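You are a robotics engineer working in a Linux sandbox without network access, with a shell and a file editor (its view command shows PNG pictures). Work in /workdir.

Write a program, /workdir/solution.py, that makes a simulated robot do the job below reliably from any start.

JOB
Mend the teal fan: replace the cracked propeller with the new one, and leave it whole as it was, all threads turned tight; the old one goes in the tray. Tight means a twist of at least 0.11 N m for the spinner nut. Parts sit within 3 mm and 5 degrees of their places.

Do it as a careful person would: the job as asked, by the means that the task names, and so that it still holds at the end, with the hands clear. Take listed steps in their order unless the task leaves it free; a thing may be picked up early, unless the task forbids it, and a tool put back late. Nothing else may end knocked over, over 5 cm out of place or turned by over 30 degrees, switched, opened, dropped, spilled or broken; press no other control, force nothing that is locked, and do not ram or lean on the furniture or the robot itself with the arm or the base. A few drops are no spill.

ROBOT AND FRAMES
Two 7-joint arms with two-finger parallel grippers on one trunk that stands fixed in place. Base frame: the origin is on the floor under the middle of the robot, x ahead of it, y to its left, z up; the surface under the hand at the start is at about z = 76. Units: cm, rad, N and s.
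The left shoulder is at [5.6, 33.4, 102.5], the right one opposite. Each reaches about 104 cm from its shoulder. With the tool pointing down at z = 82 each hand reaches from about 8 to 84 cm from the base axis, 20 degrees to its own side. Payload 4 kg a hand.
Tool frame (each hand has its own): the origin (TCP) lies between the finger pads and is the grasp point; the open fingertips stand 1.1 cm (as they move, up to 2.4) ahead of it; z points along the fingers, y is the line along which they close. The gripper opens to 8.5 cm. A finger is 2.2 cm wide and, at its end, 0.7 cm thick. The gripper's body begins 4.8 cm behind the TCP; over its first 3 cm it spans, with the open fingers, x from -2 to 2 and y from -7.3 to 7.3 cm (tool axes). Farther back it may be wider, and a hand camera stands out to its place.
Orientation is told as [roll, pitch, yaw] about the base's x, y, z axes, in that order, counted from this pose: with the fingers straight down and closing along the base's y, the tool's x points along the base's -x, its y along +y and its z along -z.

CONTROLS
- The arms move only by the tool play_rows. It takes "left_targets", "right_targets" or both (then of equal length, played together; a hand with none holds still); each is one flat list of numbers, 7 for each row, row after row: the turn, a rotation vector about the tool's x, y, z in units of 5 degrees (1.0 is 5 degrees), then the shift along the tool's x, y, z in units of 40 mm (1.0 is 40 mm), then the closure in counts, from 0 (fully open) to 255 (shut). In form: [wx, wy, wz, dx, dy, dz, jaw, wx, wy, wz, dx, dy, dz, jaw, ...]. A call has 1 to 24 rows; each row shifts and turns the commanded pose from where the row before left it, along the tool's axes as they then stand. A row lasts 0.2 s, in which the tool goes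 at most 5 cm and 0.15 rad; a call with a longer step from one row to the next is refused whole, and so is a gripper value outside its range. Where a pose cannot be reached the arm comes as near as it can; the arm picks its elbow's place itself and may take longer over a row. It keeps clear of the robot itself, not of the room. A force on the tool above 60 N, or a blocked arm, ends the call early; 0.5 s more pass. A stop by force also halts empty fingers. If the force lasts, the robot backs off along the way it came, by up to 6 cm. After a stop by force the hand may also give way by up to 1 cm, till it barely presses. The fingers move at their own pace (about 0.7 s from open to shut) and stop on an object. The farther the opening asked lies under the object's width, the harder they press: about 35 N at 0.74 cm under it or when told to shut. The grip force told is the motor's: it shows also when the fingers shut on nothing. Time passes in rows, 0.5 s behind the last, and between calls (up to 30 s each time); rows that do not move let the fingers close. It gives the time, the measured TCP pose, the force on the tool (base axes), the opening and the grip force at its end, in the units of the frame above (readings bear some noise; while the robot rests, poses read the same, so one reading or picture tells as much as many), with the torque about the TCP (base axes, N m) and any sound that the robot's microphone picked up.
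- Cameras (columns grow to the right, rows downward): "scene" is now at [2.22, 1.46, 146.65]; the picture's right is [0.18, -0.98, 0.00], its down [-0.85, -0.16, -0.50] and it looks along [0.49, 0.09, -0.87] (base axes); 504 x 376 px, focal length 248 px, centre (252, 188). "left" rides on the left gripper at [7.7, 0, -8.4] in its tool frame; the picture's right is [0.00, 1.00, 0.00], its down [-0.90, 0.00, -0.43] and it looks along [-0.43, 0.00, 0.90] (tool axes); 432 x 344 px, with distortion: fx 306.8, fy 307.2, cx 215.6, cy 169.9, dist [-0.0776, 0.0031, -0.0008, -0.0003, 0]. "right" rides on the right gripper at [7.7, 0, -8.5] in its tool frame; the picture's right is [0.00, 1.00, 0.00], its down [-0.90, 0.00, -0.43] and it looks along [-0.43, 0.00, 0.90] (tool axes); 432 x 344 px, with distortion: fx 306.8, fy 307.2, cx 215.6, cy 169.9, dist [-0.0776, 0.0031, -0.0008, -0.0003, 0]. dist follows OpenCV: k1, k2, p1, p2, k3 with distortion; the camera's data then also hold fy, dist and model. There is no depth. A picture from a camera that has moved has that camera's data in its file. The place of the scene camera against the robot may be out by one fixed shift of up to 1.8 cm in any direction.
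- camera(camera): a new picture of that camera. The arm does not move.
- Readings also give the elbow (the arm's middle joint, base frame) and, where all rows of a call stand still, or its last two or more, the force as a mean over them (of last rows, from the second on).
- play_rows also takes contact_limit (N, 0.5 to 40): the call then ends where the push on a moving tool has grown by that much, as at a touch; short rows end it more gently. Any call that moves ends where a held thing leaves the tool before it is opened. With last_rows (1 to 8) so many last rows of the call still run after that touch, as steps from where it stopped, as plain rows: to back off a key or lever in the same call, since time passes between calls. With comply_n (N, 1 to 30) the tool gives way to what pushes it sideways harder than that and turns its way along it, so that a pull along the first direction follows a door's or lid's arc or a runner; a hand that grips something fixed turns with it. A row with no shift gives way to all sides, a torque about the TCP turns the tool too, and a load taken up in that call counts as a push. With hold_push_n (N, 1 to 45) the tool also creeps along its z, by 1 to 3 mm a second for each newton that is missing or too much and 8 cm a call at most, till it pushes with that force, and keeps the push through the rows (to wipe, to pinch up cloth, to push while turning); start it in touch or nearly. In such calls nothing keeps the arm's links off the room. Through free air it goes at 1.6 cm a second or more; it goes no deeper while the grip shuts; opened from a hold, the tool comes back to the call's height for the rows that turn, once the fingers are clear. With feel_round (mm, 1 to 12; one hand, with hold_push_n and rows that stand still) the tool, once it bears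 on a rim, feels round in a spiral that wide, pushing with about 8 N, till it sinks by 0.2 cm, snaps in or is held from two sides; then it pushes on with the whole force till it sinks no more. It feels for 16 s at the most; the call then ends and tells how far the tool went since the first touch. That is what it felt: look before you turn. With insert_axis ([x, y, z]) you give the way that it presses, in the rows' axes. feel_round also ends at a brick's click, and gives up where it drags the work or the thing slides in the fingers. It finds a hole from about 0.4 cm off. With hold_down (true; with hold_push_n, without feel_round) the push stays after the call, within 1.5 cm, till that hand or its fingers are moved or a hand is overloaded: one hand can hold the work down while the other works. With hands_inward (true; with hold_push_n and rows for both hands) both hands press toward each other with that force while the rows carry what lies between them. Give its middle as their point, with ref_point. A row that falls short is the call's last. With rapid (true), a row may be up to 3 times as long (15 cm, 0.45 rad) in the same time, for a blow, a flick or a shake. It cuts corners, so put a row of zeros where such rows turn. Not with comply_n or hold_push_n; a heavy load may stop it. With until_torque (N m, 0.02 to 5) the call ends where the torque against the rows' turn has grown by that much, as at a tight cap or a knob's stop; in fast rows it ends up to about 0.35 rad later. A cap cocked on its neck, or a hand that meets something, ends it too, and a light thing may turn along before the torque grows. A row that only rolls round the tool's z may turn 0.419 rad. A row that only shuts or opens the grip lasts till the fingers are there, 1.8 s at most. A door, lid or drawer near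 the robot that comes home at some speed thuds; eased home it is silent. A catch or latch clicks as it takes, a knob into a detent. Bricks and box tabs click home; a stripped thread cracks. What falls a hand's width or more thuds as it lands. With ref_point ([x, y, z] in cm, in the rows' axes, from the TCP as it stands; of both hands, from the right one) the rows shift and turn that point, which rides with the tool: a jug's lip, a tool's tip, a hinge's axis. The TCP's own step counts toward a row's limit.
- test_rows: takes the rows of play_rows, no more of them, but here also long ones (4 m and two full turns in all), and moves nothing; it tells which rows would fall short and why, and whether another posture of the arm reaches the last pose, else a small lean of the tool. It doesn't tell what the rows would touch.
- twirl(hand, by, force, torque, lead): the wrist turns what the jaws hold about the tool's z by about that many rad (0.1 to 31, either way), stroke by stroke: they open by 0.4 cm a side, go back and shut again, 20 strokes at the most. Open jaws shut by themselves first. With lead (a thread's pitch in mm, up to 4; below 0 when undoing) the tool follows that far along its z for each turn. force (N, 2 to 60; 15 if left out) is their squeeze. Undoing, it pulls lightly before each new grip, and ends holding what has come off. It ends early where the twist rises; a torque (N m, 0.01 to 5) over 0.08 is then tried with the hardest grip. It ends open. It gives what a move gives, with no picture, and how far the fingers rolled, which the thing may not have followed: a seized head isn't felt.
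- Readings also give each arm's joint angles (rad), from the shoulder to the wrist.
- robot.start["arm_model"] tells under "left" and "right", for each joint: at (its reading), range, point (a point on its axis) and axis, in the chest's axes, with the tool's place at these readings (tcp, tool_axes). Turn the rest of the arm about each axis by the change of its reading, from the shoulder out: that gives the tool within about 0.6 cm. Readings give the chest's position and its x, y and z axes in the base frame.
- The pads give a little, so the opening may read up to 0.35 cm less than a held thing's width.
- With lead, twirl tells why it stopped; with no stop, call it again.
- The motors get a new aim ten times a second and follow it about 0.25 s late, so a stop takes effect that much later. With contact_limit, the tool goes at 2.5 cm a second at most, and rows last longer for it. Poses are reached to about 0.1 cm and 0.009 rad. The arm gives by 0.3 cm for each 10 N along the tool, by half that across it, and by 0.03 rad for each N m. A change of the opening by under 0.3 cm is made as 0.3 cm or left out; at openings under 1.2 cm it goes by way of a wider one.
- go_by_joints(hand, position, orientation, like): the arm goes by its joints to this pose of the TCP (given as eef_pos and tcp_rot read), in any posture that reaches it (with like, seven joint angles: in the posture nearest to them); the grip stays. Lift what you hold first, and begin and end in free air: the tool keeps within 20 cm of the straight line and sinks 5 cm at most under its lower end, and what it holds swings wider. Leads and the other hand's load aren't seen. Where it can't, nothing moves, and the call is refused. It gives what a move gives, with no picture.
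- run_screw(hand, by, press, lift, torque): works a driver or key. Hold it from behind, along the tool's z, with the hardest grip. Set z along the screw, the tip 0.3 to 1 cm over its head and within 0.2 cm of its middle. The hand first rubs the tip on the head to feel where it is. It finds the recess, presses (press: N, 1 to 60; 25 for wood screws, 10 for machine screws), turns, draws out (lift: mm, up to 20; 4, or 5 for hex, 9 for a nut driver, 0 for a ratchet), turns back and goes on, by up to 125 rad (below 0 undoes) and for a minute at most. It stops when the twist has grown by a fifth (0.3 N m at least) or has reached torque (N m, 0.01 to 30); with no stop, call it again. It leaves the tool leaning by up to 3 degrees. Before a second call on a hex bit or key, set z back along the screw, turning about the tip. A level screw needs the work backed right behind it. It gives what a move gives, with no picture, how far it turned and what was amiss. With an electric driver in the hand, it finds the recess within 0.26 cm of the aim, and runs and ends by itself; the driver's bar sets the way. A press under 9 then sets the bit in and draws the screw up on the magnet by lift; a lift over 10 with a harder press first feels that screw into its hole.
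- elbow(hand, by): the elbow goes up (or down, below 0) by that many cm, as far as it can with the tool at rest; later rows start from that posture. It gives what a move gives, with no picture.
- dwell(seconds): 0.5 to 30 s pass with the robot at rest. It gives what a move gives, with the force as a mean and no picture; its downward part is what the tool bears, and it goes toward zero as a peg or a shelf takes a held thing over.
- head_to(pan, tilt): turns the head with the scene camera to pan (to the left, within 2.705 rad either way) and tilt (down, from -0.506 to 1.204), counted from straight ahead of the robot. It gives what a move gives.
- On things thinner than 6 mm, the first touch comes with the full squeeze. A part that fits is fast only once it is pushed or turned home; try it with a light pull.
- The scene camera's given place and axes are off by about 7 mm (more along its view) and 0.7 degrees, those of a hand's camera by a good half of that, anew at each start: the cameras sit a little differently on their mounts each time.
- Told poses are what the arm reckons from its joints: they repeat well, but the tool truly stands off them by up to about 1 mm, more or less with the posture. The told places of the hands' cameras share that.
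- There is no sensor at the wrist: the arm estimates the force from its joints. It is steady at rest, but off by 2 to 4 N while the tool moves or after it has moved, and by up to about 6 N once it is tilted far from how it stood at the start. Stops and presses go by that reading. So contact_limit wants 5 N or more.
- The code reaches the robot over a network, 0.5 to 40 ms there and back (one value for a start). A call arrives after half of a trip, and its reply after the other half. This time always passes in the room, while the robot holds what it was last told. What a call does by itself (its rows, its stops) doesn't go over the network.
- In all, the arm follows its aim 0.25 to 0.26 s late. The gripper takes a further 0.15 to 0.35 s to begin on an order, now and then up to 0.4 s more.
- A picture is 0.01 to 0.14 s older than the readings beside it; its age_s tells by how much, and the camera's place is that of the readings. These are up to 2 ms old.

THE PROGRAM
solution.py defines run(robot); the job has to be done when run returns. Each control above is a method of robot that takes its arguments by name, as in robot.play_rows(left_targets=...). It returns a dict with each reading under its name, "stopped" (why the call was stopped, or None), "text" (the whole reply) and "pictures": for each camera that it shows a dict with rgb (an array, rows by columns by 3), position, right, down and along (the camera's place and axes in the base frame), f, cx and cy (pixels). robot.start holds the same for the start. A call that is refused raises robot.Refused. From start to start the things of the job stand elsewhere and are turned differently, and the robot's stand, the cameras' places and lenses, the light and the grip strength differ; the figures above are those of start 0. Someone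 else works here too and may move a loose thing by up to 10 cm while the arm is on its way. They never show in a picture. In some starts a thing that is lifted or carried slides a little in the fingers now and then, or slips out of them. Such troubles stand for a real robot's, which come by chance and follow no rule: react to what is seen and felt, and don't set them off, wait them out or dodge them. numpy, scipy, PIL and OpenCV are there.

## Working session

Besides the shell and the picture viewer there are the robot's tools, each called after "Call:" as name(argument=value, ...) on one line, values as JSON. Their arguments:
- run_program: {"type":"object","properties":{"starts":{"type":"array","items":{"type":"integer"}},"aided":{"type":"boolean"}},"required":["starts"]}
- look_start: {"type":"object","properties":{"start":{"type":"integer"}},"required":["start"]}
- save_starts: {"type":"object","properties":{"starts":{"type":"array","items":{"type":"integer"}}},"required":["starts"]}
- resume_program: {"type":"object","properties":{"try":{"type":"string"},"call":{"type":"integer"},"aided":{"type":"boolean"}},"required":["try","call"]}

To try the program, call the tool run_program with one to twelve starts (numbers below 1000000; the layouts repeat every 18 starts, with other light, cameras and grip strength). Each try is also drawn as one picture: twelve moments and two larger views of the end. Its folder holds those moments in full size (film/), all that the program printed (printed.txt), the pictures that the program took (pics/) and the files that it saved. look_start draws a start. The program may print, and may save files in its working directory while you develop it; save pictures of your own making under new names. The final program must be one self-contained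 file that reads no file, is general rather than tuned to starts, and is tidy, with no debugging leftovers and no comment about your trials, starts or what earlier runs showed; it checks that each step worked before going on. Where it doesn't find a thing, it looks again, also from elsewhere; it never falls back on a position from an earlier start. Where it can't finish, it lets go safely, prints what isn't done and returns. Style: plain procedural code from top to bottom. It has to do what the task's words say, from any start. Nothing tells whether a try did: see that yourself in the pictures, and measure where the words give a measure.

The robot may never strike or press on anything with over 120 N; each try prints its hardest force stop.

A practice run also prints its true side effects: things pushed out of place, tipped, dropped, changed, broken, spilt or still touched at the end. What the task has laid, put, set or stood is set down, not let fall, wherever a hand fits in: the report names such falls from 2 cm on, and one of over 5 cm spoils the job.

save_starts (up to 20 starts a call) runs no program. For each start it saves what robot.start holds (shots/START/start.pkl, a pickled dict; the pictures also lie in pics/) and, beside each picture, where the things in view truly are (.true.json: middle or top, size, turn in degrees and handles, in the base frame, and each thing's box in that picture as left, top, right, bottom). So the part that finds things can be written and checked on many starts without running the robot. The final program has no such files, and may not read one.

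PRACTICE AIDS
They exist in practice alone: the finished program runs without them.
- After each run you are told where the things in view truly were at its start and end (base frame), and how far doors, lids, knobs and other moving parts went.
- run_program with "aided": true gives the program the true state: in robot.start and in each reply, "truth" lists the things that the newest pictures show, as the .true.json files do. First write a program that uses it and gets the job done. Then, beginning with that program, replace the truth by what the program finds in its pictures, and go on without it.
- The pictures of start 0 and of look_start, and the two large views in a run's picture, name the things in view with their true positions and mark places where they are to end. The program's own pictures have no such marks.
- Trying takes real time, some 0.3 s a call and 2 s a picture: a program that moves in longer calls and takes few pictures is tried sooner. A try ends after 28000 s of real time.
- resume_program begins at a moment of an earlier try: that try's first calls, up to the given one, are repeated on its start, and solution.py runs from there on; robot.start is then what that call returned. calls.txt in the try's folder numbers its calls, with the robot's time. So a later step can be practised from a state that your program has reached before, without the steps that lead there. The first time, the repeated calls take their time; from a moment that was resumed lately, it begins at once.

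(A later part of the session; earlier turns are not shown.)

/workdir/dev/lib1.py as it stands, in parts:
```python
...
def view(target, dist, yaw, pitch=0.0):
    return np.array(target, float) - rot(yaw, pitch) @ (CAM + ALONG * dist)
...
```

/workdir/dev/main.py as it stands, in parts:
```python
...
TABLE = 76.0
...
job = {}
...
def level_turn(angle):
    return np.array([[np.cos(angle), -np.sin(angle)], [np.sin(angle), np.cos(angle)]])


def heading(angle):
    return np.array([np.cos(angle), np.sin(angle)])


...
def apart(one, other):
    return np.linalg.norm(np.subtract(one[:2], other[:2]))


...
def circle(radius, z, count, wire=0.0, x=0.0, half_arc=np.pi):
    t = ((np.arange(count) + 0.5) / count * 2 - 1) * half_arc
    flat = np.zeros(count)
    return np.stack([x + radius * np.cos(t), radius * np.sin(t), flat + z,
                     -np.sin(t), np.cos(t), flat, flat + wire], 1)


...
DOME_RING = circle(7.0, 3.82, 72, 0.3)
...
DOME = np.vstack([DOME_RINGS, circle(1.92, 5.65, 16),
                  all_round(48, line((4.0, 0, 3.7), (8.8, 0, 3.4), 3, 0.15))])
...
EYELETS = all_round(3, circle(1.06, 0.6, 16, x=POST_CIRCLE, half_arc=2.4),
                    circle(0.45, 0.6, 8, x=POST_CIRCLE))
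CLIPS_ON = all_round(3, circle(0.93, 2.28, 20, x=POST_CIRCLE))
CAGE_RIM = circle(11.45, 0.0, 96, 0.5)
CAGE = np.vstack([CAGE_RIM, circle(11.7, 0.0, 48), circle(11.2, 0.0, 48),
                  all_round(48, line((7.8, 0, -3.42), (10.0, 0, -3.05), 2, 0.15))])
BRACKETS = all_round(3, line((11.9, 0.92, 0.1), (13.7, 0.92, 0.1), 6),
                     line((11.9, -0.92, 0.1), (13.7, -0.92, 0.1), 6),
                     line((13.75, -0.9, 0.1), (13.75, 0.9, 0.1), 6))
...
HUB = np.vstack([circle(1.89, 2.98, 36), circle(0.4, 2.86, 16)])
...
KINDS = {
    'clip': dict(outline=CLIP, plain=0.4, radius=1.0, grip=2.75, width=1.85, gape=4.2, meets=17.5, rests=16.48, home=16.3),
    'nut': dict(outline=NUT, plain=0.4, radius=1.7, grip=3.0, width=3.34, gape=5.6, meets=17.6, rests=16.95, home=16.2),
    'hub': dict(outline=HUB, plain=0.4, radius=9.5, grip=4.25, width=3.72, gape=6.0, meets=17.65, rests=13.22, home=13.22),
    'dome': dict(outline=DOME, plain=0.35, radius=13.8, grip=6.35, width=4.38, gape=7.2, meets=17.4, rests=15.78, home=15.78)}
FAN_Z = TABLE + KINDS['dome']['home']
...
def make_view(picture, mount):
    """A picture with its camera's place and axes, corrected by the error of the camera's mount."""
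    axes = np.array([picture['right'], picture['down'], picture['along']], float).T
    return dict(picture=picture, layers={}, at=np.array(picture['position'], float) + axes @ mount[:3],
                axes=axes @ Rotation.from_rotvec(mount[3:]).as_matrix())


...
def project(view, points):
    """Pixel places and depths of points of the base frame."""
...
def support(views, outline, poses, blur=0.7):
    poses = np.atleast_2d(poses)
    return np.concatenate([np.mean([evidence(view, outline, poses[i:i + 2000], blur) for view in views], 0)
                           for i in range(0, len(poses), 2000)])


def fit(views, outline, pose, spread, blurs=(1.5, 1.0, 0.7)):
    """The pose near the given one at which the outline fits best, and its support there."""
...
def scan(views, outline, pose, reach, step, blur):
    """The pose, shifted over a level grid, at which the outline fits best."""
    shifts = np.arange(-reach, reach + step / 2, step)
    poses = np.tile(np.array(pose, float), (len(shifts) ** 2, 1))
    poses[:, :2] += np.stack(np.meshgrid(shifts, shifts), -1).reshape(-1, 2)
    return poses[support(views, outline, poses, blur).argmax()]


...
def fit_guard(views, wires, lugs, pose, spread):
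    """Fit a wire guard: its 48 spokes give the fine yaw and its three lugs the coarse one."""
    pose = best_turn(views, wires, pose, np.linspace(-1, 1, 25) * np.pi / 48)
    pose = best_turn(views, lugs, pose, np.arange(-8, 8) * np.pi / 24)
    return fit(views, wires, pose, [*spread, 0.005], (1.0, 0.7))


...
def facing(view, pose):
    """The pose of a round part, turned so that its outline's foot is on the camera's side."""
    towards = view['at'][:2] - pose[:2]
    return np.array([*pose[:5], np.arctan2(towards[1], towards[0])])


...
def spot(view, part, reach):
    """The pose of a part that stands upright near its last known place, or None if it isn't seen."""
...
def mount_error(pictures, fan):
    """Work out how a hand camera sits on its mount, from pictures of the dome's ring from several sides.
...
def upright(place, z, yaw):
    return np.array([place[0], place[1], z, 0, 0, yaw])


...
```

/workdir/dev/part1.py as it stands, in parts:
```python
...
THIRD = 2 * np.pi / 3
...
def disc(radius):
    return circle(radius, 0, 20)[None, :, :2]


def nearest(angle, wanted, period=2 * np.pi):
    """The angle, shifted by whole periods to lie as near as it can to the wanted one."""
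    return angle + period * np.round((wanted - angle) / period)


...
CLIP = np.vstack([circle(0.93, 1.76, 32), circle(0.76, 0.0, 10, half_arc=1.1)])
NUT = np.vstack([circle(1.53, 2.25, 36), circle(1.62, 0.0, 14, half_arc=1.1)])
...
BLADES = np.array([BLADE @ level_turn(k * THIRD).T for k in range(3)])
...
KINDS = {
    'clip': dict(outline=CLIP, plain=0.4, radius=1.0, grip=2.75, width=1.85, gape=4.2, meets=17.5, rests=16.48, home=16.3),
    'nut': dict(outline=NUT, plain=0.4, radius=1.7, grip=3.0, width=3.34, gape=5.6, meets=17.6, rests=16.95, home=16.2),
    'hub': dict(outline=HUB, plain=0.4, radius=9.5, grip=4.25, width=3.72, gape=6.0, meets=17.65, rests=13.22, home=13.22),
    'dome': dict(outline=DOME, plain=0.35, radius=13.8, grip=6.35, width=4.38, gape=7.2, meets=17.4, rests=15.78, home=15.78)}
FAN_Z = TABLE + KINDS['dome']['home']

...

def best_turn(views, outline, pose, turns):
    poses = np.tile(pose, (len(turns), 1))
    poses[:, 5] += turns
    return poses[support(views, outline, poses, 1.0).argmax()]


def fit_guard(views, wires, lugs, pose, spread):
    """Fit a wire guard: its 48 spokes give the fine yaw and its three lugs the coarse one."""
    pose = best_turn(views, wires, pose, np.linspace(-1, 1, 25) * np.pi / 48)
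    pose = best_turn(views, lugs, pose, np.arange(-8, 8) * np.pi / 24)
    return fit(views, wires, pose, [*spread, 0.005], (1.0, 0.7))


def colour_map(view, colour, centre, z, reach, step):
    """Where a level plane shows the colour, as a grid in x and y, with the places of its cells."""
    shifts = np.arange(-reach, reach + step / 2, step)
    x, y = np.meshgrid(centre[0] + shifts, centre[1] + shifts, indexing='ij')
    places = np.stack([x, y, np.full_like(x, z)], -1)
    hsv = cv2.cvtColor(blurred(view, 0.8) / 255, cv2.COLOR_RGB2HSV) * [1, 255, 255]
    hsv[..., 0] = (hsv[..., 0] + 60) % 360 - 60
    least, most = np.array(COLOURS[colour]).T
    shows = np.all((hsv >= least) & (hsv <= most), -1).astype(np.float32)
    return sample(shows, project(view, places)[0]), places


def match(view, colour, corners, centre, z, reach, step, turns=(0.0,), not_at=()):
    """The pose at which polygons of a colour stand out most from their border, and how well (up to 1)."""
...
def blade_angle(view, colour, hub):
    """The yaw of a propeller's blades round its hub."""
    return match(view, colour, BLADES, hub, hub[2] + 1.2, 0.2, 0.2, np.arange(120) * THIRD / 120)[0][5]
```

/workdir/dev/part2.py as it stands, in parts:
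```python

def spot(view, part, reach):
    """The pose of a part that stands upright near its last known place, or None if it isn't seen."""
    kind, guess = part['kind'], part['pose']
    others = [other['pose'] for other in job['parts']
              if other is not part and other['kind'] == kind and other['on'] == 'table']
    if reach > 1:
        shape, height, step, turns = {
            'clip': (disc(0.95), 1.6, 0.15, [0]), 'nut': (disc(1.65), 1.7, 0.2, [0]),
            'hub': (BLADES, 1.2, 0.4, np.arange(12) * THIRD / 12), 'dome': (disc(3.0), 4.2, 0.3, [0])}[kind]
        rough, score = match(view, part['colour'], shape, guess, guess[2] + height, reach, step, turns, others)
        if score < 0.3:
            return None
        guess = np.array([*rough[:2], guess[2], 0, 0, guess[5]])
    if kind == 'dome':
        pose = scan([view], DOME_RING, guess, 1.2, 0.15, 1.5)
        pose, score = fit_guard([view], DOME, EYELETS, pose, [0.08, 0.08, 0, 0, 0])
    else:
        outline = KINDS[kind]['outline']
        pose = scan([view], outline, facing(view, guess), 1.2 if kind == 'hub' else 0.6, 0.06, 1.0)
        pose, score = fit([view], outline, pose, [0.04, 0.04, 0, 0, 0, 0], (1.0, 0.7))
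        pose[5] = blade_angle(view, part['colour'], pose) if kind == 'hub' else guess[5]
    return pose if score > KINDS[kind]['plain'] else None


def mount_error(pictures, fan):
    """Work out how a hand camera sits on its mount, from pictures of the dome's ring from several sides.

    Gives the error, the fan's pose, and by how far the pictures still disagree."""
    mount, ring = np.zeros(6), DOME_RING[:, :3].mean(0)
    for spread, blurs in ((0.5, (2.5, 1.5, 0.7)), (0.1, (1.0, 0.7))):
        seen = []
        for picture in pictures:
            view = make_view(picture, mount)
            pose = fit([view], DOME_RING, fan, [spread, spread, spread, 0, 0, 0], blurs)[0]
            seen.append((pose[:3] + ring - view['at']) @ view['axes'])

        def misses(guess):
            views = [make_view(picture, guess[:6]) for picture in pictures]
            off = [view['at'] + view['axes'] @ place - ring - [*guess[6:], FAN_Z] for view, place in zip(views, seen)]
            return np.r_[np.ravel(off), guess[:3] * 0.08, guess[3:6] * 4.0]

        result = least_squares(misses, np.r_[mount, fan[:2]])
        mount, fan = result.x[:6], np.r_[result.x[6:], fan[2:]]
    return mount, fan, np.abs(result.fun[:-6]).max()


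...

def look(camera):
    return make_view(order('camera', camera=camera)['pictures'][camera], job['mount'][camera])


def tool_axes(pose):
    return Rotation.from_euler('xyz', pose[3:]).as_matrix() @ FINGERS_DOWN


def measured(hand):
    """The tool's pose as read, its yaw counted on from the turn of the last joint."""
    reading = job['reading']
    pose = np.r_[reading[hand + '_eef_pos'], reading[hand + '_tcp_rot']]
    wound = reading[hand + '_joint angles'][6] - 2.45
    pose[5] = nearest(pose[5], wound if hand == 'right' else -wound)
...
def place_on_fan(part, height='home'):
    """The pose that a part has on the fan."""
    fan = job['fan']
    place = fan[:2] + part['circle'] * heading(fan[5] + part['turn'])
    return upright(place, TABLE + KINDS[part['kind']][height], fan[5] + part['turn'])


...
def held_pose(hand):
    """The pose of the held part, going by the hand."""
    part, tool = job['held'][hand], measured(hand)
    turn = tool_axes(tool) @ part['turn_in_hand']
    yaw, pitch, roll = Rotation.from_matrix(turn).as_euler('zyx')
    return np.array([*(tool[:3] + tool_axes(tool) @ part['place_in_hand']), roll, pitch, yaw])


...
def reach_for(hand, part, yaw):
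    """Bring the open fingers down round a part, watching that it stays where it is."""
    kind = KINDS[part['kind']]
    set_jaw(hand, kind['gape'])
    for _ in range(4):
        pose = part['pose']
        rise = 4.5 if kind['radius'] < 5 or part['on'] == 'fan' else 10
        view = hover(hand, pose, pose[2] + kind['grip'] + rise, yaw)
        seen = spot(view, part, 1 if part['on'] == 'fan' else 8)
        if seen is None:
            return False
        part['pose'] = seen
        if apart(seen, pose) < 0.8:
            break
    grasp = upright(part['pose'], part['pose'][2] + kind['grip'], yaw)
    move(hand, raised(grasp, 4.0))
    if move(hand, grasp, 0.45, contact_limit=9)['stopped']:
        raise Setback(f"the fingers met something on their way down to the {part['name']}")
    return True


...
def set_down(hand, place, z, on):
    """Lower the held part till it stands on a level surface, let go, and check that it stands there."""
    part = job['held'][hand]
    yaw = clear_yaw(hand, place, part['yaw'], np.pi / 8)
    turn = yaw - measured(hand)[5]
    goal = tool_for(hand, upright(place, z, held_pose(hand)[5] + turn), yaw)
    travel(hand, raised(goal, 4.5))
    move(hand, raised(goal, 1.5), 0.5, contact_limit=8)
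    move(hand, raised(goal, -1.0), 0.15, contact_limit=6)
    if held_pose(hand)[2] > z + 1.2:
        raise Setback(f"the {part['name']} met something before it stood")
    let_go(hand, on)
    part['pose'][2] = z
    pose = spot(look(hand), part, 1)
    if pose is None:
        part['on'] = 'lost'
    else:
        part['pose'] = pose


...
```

```bash
cd /workdir/dev && cat > util.py <<'EOF'
import pickle, json, time, glob, sys
from main import *
import main
def load(f): return pickle.load(open(f, 'rb'))
def axis(truth, names=('teal fan', 'wire dome')):
    f = [t for n in names for t in truth if t['name'] == n][0]; a = np.radians(f['yaw'] + 90)
    return np.array(f['centre'][:2]) - 0.97 * heading(a), a
def hubof(truth, name):
    f = [t for t in truth if t['name'] == name][0]; a = np.radians(f['yaw'])
    return np.array(f['centre'][:2]) - level_turn(a) @ [0.97, 0.05], a
def draw(view, outline, pose, k=3, box=None):
    im = cv2.resize(view['picture']['rgb'].astype(np.uint8)[..., ::-1].copy(), None, fx=k, fy=k, interpolation=cv2.INTER_CUBIC)
    P = outline[:, :3] @ Rotation.from_euler('zyx', pose[:2:-1]).as_matrix().T + pose[:3]
    uv = project(view, P)[0]
    for u in uv: cv2.circle(im, (int(((u[0] + .5) * k - .5) * 16), int(((u[1] + .5) * k - .5) * 16)), 18, (0, 0, 255), -1, cv2.LINE_AA, 4)
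    if box:
        c = ((uv.mean(0) + .5) * k).astype(int); im = cv2.copyMakeBorder(im, box, box, box, box, 0)[c[1]:c[1] + 2 * box, c[0]:c[0] + 2 * box]
    return im
np.set_printoptions(precision=2, suppress=True, linewidth=200)
EOF
cat > t2.py <<'EOF'
from util import *
LUGS = np.vstack([EYELETS, CLIPS_ON])
for d in sorted(glob.glob('../runs/013*')):
    ds = [load(f) for f in sorted(glob.glob(d + '/cal?.pkl'))]; c, a = axis(ds[0]['truth']); t0 = time.time()
    v = make_view(ds[0]['pic'], np.zeros(6))
    rough = scan([v], DOME_RING, upright(c + [3, -2], FAN_Z, 0), 14, 0.25, 2.0)
    pose, sc = fit([v], DOME_RING, rough, [0.2, 0.2, 0.4, 0, 0, 0])
    mount, fan, dis = mount_error([x['pic'] for x in ds], upright(pose, FAN_Z, 0))
    views = [make_view(x['pic'], mount) for x in ds]
    p, s = fit_guard(views, DOME, LUGS, fan, [0.03, 0.03, 0, 0, 0])
    cand = np.tile(p, (16, 1)); cand[:, 5] += np.arange(16) * np.pi / 24
    print(d[-8:], 'first', pose[:3] - [*c, FAN_Z], round(sc, 2), 'mount', mount[:3], np.degrees(mount[3:]), 'fan', fan[:2] - c, p[:2] - c, 'dis', round(dis, 3), 'yaw', round(np.degrees(p[5] - a), 2), round(s, 2), 'lugs', np.sort(support(views, LUGS, cand, 1.0))[::-1][:3], round(time.time() - t0, 1))
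    np.save(d + '/mount.npy', mount)
    v = make_view(load(d + '/sv0.pkl')['pic'], mount); h, ha = hubof(load(d + '/sv0.pkl')['truth'], 'new propeller')
    job['parts'] = []; part = dict(kind='hub', colour='blue', pose=upright(h + [5, 3], TABLE, 0))
    q = spot(v, part, 16); print('     prop', q[:2] - h, round(np.degrees(q[5] - ha) % 120), support([v], HUB, q))
ds = [load(f) for f in sorted(glob.glob('../runs/006_start0/cal?.pkl')) + ['../runs/002_start0/fan_top.pkl']]; c, a = axis(ds[0]['truth'])
m0, fan, dis = mount_error([x['pic'] for x in ds], upright(c, FAN_Z, 0)); print(m0, fan, dis); np.save('m0.npy', m0)
EOF
python3 t2.py
cat > t3.py <<'EOF'
from util import *
m0 = np.load('m0.npy'); job['parts'] = []
def V(f): d = load('../runs/' + f + '.pkl'); return make_view(d['pic'], m0), d['truth'], d['r']
def true_pose(T, name, near):
    if name == 'wire dome': c, a = axis(T, ('wire dome',))
    elif 'propeller' in name: c, a = hubof(T, name)
    L = [t for t in T if t['name'] == name]; t = min(L, key=lambda t: apart(t['centre'], near))
    if name in ('spinner nut', 'push-on clip'): c, a = np.array(t['centre'][:2]), 0
    return upright(c, t['foot_top_z'][0], a)
N = {'push-on clip': ('clip', 'grey'), 'spinner nut': ('nut', 'pale'), 'new propeller': ('hub', 'blue'), 'cracked propeller': ('hub', 'yellow'), 'wire dome': ('dome', 'teal')}
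for name, reach, fs in (('push-on clip', 8, [f'016_start0/k{k}_{s}' for k in range(3) for s in ('far', 'pre', 'grip')]), ('push-on clip', 1, [f'016_start0/k{k}_{s}' for k in range(3) for s in ('over', 'done')] + [f'006_start0/c{k}_pre' for k in range(3)]),
    ('spinner nut', 8, ['011_start0/n_pre', '009_start0/n_down']), ('spinner nut', 1, ['007_start0/n_far', '007_start0/n_pre', '007_start0/n_grip', '011_start0/n_grip', '011_start0/n_over', '012_start0/f_far']),
    ('new propeller', 8, ['011_start0/np_far', '011_start0/np_pre']), ('new propeller', 1, ['011_start0/np_grip', '011_start0/np_over', '011_start0/np_done']), ('cracked propeller', 1, ['009_start0/p_pre', '009_start0/p_pre2']),
    ('wire dome', 8, ['012_start0/d_far', '012_start0/d_pre', '014_start0/d_pre']), ('wire dome', 1, ['014_start0/d_grip', '014_start0/d_over', '014_start0/d_on', '006_start0/dome_pre'])):
    for f in fs:
        v, T, r = V(f)
        try: tp = true_pose(T, name, r['right_eef_pos'])
        except Exception: print(f, 'no truth'); continue
        part = dict(kind=N[name][0], colour=N[name][1], pose=tp + np.array([1.5, -2, 0, 0, 0, 0]) * (1 if reach > 1 else 0.1)); t0 = time.time()
        q = spot(v, part, reach)
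        if q is None: print(f, name, 'NONE'); continue
        print(f, name, q[:2] - tp[:2], 'yaw', round(np.degrees(q[5] - tp[5]), 1), support([v], KINDS[part['kind']]['outline'], q if part['kind'] == 'dome' else facing(v, q)), round(time.time() - t0, 2))
for fs in (['011_start0/s_a', '011_start0/s_d'], ['011_start0/s_a'], ['011_start0/s_d'], ['011_start0/s_b'], ['011_start0/s_c'], ['012_start0/f_far'], ['014_start0/f_far'], ['007_start0/n_far'], ['007_start0/n_pre'], ['009_start0/p_pre'], ['011_start0/n_over'], ['011_start0/np_over']):
    vs = [V(f)[0] for f in fs]; c, a = axis(V(fs[0])[1], ('teal fan',))
    p = scan(vs, CAGE_RIM, upright(c + 0.3, FAN_Z, a + 0.2), 1.0, 0.1, 1.0); s0 = support(vs, CAGE_RIM, p)
    p, s = fit_guard(vs, CAGE, BRACKETS, p, [0.06, 0.06, 0, 0, 0])
    cand = np.tile(p, (16, 1)); cand[:, 5] += np.arange(16) * np.pi / 24
    print(fs, p[:2], p[:2] - c, round(np.degrees(p[5] - a), 2), s0, round(s, 2), np.sort(support(vs, BRACKETS, cand, 1.0))[::-1][:3])
EOF
python3 t3.py
```

```text
3_start1 first [ 0.07 -0.13 -0.26] 0.81 mount [ 0.04 -0.2  -0.31] [-0.33  0.13 -0.1 ] fan [-0.05  0.04] [-0.04  0.06] dis 0.019 yaw -0.16 0.69 lugs [0.51 0.31 0.31] 4.5
     prop [0.02 0.08] 1 [0.86]
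_start13 first [-0.15 -0.33 -0.52] 0.8 mount [ 0.37 -0.15 -0.43] [-0.75 -0.07  0.32] fan [-0.03  0.01] [-0.03  0.02] dis 0.04 yaw -0.3 0.68 lugs [0.48 0.32 0.31] 3.5
     prop [-0.   0.1] 1 [0.86]
_start17 first [-0.3  -0.05  0.33] 0.84 mount [0.05 0.04 0.42] [-0.23  0.13  0.12] fan [ 0.05 -0.06] [ 0.04 -0.03] dis 0.026 yaw 0.31 0.7 lugs [0.53 0.33 0.31] 3.4
     prop [0.05 0.08] 120 [0.9]
3_start4 first [ 0.31 -0.08 -0.31] 0.83 mount [-0.29 -0.22 -0.46] [-0.08  0.43 -0.08] fan [-0.07 -0.02] [-0.07 -0.  ] dis 0.04 yaw -0.26 0.69 lugs [0.51 0.34 0.32] 3.2
     prop [ 0.04 -0.03] 120 [0.86]
3_start7 first [ 0.29 -0.15  0.21] 0.81 mount [-0.06 -0.26  0.03] [ 0.33  0.09 -0.08] fan [-0.05 -0.04] [-0.04 -0.01] dis 0.029 yaw 0.35 0.68 lugs [0.51 0.32 0.28] 3.3
     prop [0.01 0.16] 0 [0.89]
3_start9 first [ 0.41 -0.36 -0.69] 0.81 mount [ 0.18 -0.13 -0.82] [ 0.   -0.02 -0.23] fan [ 0.04 -0.01] [0.03 0.01] dis 0.019 yaw -0.19 0.69 lugs [0.47 0.3  0.29] 3.5
     prop [-0.15 -0.07] 2 [0.88]
[ 0.37 -0.03  0.52 -0.    0.   -0.  ] [38.89  3.54 91.78  0.    0.    0.  ] 0.048359566300064216
016_start0/k0_far push-on clip [ 0.12 -0.01] yaw 0.0 [0.69] 0.11
016_start0/k0_pre push-on clip [ 0.03 -0.12] yaw 0.0 [0.76] 0.09
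016_start0/k0_grip push-on clip NONE
016_start0/k1_far push-on clip [ 0.08 -0.11] yaw 0.0 [0.7] 0.09
016_start0/k1_pre push-on clip [ 0.01 -0.1 ] yaw 0.0 [0.74] 0.08
016_start0/k1_grip push-on clip [ 5.33 -3.25] yaw 0.0 [0.45] 0.08
016_start0/k2_far push-on clip [ 0.14 -0.2 ] yaw 0.0 [0.7] 0.1
016_start0/k2_pre push-on clip [ 0.05 -0.16] yaw 0.0 [0.73] 0.08
016_start0/k2_grip push-on clip NONE
016_start0/k0_over push-on clip [-0.04 -0.14] yaw 0.0 [0.73] 0.07
016_start0/k0_done push-on clip [ 0.11 -0.12] yaw 0.0 [0.76] 0.07
016_start0/k1_over push-on clip [ 0.08 -0.12] yaw 0.0 [0.75] 0.07
016_start0/k1_done push-on clip [ 0.11 -0.08] yaw 0.0 [0.75] 0.08
016_start0/k2_over push-on clip [-0.07 -0.07] yaw 0.0 [0.73] 0.07
016_start0/k2_done push-on clip [-0.   -0.05] yaw 0.0 [0.74] 0.07
006_start0/c0_pre push-on clip [ 0.08 -0.07] yaw 0.0 [0.78] 0.07
006_start0/c1_pre push-on clip [ 0.01 -0.08] yaw 0.0 [0.75] 0.07
006_start0/c2_pre push-on clip [ 0.07 -0.12] yaw 0.0 [0.75] 0.07
011_start0/n_pre spinner nut [-0.05 -0.07] yaw 0.0 [0.77] 0.1
009_start0/n_down spinner nut [ 0.18 -0.1 ] yaw 0.0 [0.8] 0.09
007_start0/n_far spinner nut [ 0.08 -0.02] yaw 0.0 [0.69] 0.08
007_start0/n_pre spinner nut [0.08 0.03] yaw 0.0 [0.67] 0.08
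007_start0/n_grip spinner nut [ 0.12 -0.02] yaw 0.0 [0.68] 0.08
011_start0/n_grip spinner nut [-0.05 -0.02] yaw 0.0 [0.66] 0.08
011_start0/n_over spinner nut [-0.02 -0.02] yaw 0.0 [0.62] 0.08
012_start0/f_far spinner nut [ 0.12 -0.12] yaw 0.0 [0.69] 0.08
011_start0/np_far new propeller [ 0.04 -0.04] yaw -0.0 [0.85] 0.77
011_start0/np_pre new propeller [0.01 0.02] yaw -0.0 [0.83] 0.76
011_start0/np_grip new propeller [-0.05  0.03] yaw -0.0 [0.7] 0.69
011_start0/np_over new propeller [ 0.09 -0.06] yaw -0.0 [0.8] 0.69
011_start0/np_done new propeller [ 0.09 -0.02] yaw -0.0 [0.74] 0.7
009_start0/p_pre cracked propeller [ 0.13 -0.12] yaw 121.0 [0.67] 0.69
009_start0/p_pre2 cracked propeller [ 0.09 -0.16] yaw 121.0 [0.67] 0.7
012_start0/d_far wire dome [ 0.06 -0.04] yaw -0.7 [0.83] 0.33
012_start0/d_pre wire dome [ 0.04 -0.06] yaw -0.8 [0.85] 0.29
014_start0/d_pre wire dome [-0.02 -0.04] yaw -0.8 [0.86] 0.3
014_start0/d_grip wire dome [-0.07 -0.02] yaw -0.8 [0.67] 0.28
014_start0/d_over wire dome [-0.16 -0.14] yaw -8.1 [0.39] 0.3
014_start0/d_on wire dome [ 0.06 -0.14] yaw -0.4 [0.72] 0.3
006_start0/dome_pre wire dome [ 0.09 -0.11] yaw -0.5 [0.69] 0.29
['011_start0/s_a', '011_start0/s_d'] [39.03  3.7 ] [ 0.18 -0.11] -0.14 [0.59] 0.67 [0.44 0.28 0.24]
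['011_start0/s_a'] [39.03  3.72] [ 0.19 -0.1 ] -0.12 [0.6] 0.68 [0.5  0.29 0.29]
['011_start0/s_d'] [39.03  3.68] [ 0.18 -0.13] -0.18 [0.58] 0.67 [0.38 0.26 0.25]
['011_start0/s_b'] [38.98  3.69] [ 0.13 -0.13] -0.16 [0.46] 0.56 [0.24 0.21 0.16]
['011_start0/s_c'] [38.97  3.75] [ 0.13 -0.06] -30.2 [0.41] 0.54 [0.2  0.17 0.17]
['012_start0/f_far'] [39.21  3.8 ] [ 0.15 -0.15] -0.3 [0.73] 0.59 [0.66 0.39 0.24]
['014_start0/f_far'] [39.21  3.81] [ 0.14 -0.14] -0.3 [0.73] 0.6 [0.71 0.39 0.25]
['007_start0/n_far'] [38.87  3.47] [ 0.14 -0.11] -0.46 [0.73] 0.6 [0.59 0.33 0.33]
['007_start0/n_pre'] [38.88  3.48] [ 0.14 -0.1 ] -0.43 [0.59] 0.49 [0.48 0.26 0.25]
['009_start0/p_pre'] [39.03  3.67] [ 0.18 -0.14] -0.07 [0.56] 0.49 [0.66 0.3  0.24]
['011_start0/n_over'] [38.97  3.67] [ 0.12 -0.15] 22.24 [0.35] 0.35 [0.24 0.18 0.17]
['011_start0/np_over'] [39.03  3.68] [ 0.18 -0.14] 22.3 [0.37] 0.34 [0.17 0.17 0.15]
```

```bash
cd /workdir/dev && python3 - <<'EOF'
s = open('part1.py').read()
s = s.replace('''    shows = np.all((hsv >= least) & (hsv <= most), -1).astype(np.float32)
''', '''    shows = np.all((hsv >= least) & (hsv <= most), -1).astype(np.float32)
    for finger in view.get('fingers', ()):
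        cv2.fillConvexPoly(shows, finger, 0)
''')
s = s.replace('''def best_turn(views, outline, pose, turns):
    poses = np.tile(pose, (len(turns), 1))
    poses[:, 5] += turns
    return poses[support(views, outline, poses, 1.0).argmax()]
''', '''def best_turn(views, outline, pose, turns):
    """The pose, turned by one of the given angles, that fits best; in doubt, the unturned one."""
    poses = np.tile(pose, (len(turns), 1))
    poses[:, 5] += turns
    return poses[(support(views, outline, poses, 1.0) + 0.04 * (turns == 0)).argmax()]
''')
s = s.replace("np.linspace(-1, 1, 25) * np.pi / 48", "SPOKE_TURNS")
s = s.replace("FAN_Z = TABLE", "SPOKE_TURNS = np.linspace(-1, 1, 24) * np.pi / 48\nFAN_Z = TABLE")
s = s.replace("outline=CLIP, plain=0.4", "outline=CLIP, plain=0.5").replace("outline=NUT, plain=0.4", "outline=NUT, plain=0.5").replace("outline=HUB, plain=0.4", "outline=HUB, plain=0.5")
open('part1.py', 'w').write(s)
s = open('part2.py').read()
s = s.replace("np.linspace(-1, 1, 25) * np.pi / 48", "SPOKE_TURNS")
i = s.index('def spot('); j = s.index('def mount_error')
s = s[:i] + '''def pin_down(view, part, guess):
    """The exact pose of a part that stands upright within a centimetre of a guess, or None."""
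    kind = part['kind']
    if kind == 'dome':
        pose = scan([view], DOME_RING, guess, 1.2, 0.15, 1.5)
        pose, score = fit_guard([view], DOME, EYELETS, pose, [0.08, 0.08, 0, 0, 0])
    else:
        outline = KINDS[kind]['outline']
        pose = scan([view], outline, facing(view, guess), 1.2 if kind == 'hub' else 0.6, 0.06, 1.0)
        pose, score = fit([view], outline, pose, [0.04, 0.04, 0, 0, 0, 0], (1.0, 0.7))
        pose[5] = blade_angle(view, part['colour'], pose) if kind == 'hub' else guess[5]
    return pose if score > KINDS[kind]['plain'] else None


def spot(view, part, reach):
    """The pose of a part that stands on the table within reach of its last known place, or None."""
    last = part['pose']
    shape, height, step, turns = {
        'clip': (disc(0.95), 1.6, 0.15, [0]), 'nut': (disc(1.65), 1.7, 0.2, [0]),
        'hub': (BLADES, 1.2, 0.4, np.arange(12) * THIRD / 12), 'dome': (disc(3.0), 4.2, 0.3, [0])}[part['kind']]
    not_at = [other['pose'] for other in job['parts']
              if other is not part and other['kind'] == part['kind'] == 'clip' and other['on'] == 'table']
    for _ in range(5):
        rough, score = match(view, part['colour'], shape, last, last[2] + height, reach, step, turns, not_at)
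        if score < 0.35:
            break
        pose = pin_down(view, part, upright(rough, last[2], last[5]))
        if pose is not None:
            return pose
        not_at.append(rough)
    return None


''' + s[j:]
s = s.replace('''def look(camera):
    return make_view(order('camera', camera=camera)['pictures'][camera], job['mount'][camera])
''', '''def look(camera):
    """A new view; that of a hand's camera comes with the outlines of its fingers."""
    view = make_view(order('camera', camera=camera)['pictures'][camera], job['mount'][camera])
    if camera != 'scene':
        tool, half = measured(camera), job['reading'][camera + '_width'] / 2
        tip = 2.5 - 1.2 * (half / 4.25) ** 3
        corners = np.array([(x, half + y, z) for x in (-1.3, 1.3)
                            for y, z in ((-0.1, tip), (1.8, tip), (5, -2), (5, -6), (-0.1, -6))])
        view['fingers'] = [
            cv2.convexHull(np.int32(project(view, tool[:3] + corners * [1, side, 1] @ tool_axes(tool).T)[0]))
            for side in (-1, 1)]
    return view
''')
s = s.replace("seen = spot(view, part, 1 if part['on'] == 'fan' else 8)", "seen = pin_down(view, part, pose) if part['on'] == 'fan' else spot(view, part, 8)")
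s = s.replace("pose = spot(look(hand), part, 1)", "pose = pin_down(look(hand), part, part['pose'])")
open('part2.py', 'w').write(s)
EOF
cat > hooks.py <<'EOF'


# ======== development hooks
import pickle as _pk, sys as _sys, time as _time
np.set_printoptions(precision=2, suppress=True, linewidth=220)
_dev = dict(n=0, truth=None, calls=0, last='')
_NAMES = {'clip': 'push-on clip', 'nut': 'spinner nut', 'dome': 'wire dome'}
def _t(): return f"[{job['reading']['t']:.0f}s #{_dev['calls']}]"
def _true(part, near):
    name = _NAMES.get(part['kind'], part['name'])
    L = [t for t in _dev['truth'] or [] if t['name'] == name and 'centre' in t]
    if not L: return None
    t = min(L, key=lambda t: apart(t['centre'], near)); c = np.array(t['centre'][:2]); a = np.radians(t['yaw'])
    if part['kind'] == 'dome': a += np.pi / 2; c = c - 0.97 * heading(a)
    if part['kind'] == 'hub': c = c - level_turn(a) @ [0.97, 0.05]
    return np.array([*c, t['foot_top_z'][0], t['tilt'], 0, a])
def _err(part, pose):
    t = _true(part, pose)
    if t is None: return f'pose {pose[:3]} (no truth)'
    yaw = np.degrees(nearest(pose[5] - t[5], 0, THIRD)) if part['kind'] in ('dome', 'hub') else 0
    return f'pose {pose[:3]} err {(pose - t)[:3]} yawerr {yaw:.1f} tilt {t[3]:.0f}'
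def _fan():
    L = [t for t in _dev['truth'] or [] if t['name'] == 'teal fan']
    if not L: return f"fan {job['fan']}"
    a = np.radians(L[0]['yaw'] + 90); c = np.array(L[0]['centre'][:2]) - 0.97 * heading(a)
    return f"fan {job['fan'][:2]} {np.degrees(job['fan'][5]):.2f} err {job['fan'][:2] - c} {np.degrees(job['fan'][5] - a):.1f} tilt {L[0]['tilt']}"
_order = order
def order(control, **k):
    r = _order(control, **k); _dev['calls'] += 1
    if r.get('truth'): _dev['truth'] = r['truth']
    keys = ('t:', 'left_', 'right_', 'chest', 'head pan', 'right joints', 'left joints', 'stops so')
    extra = [l[:170] for l in r['text'].split('\n') if l and not l.startswith(keys)] if control != 'camera' else []
    if extra:
        h = k.get('hand') or ('left' if 'left_targets' in k else 'right')
        txt = ' | '.join(extra).replace('the force on the tool changed by as much as was asked; the commanded pose now lies on the row\'s line, as far along as the tool got', 'touch')
        print('   ', _t(), control, h, r.get(h + '_eef_pos'), r.get(h + '_tcp_rot'), 'w', r.get(h + '_width'), 'F', r.get(h + '_wrist_force'), txt, 'STOP=' + str(r['stopped'])[:40] if control == 'twirl' else '')
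    return r
_look = look
def look(camera):
    v = _look(camera); _dev['n'] += 1
    f = _sys._getframe(1); tag = f.f_code.co_name
    if tag in ('hover', 'glance', 'glances'): tag = f.f_back.f_code.co_name
    if tag.startswith('<'): tag = 'measure_fan'
    _dev['last'] = f"{_dev['n']:03d}_{camera}_{tag}"
    _pk.dump({'pic': v['picture'], 'mount': job['mount'][camera], 'fingers': v.get('fingers'), 'r': {k: x for k, x in job['reading'].items() if k not in ('pictures', 'truth', 'arm_model')}, 'truth': _dev['truth'], 'fan': job['fan'], 'call': _dev['calls']}, open(_dev['last'] + '.pkl', 'wb'))
    return v
_fit = fit
def fit(*a, **k):
    p, s = _fit(*a, **k); _dev['score'] = round(float(s), 2); return p, s
def _wrap(name, after):
    f = globals()[name]
    def g(*a, **k):
        try: out = f(*a, **k)
        except Setback:
            print('   ', _t(), name, 'RAISED', _dev['last'], 'score', _dev.get('score')); raise
        print('   ', _t(), name, after(out, *a)); return out
    globals()[name] = g
_wrap('pin_down', lambda o, v, p, g: f"{p['name']} {_dev['last']} score {_dev['score']} " + ('NONE ' + _err(p, g) if o is None else _err(p, o)))
_wrap('look_in_hand', lambda o, h: f"{_dev['last']} score {_dev['score']} slid {o[1]:.2f} in hand {job['held'][h]['place_in_hand']} " + _err(job['held'][h], held_pose(h)))
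_wrap('calibrate', lambda o, h: f"{h} {job['mount'][h][:3]} {np.degrees(job['mount'][h][3:])} score {_dev['score']} " + _fan())
_wrap('measure_fan', lambda o, h: f"{h} {_dev['last']} score {_dev['score']} " + _fan())
_wrap('free_place', lambda o, p: f"{p['name']} {o}")
_wrap('find_tray', lambda o: f"{job['tray']} true {[t['centre'] for t in _dev['truth'] or [] if t['name'] == 'tray' and 'centre' in t]}")
_wrap('lower_onto', lambda o, h, p, g: f"{p['name']} off {(held_pose(h) - g)[:3]}")
_wrap('check_on_fan', lambda o, p, v: f"{p['name']} score {_dev['score']} off {(p['pose'] - place_on_fan(p))[:3]} " + _err(p, p['pose']))
_persist = persist
def persist(step, *parts):
    print(_t(), 'STEP', step.__name__, [p['name'] for p in parts])
    _pk.dump({k: v for k, v in job.items() if k not in ('robot', 'reading')}, open(f"job_{_dev['calls']}.state", 'wb'))
    return _persist(step, *parts)
EOF
cat > build.sh <<'EOF'
#!/bin/bash
cd /workdir/dev && cat part1.py part2.py > main.py && python3 -c "import main" && if [ "$1" = final ]; then cp main.py ../solution.py; else cat main.py hooks.py $1 > ../solution.py; fi
EOF
chmod +x build.sh && ./build.sh && python3 - <<'EOF'
import sys; sys.path.insert(0,'/workdir/dev')
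from util import *
m0=np.load('/workdir/dev/m0.npy'); ims=[]
class R:
    def __init__(s,d): s.d=d
    def camera(s,camera): return dict(s.d['r'],pictures={camera:s.d['pic']})
for f in ('016_start0/k0_pre','016_start0/k0_grip','012_start0/d_far','012_start0/d_pre','011_start0/np_pre','011_start0/n_grip'):
    d=load('/workdir/runs/'+f+'.pkl'); job.update(robot=R(d),mount={'right':m0}); v=look('right')
    im=v['picture']['rgb'][...,::-1].copy(); cv2.polylines(im,v['fingers'],True,(0,255,0)); ims.append(im)
cv2.imwrite('/workdir/v/a.png',np.vstack([np.hstack(ims[:3]),np.hstack(ims[3:])]))
EOF
```

```text
(no output)
```

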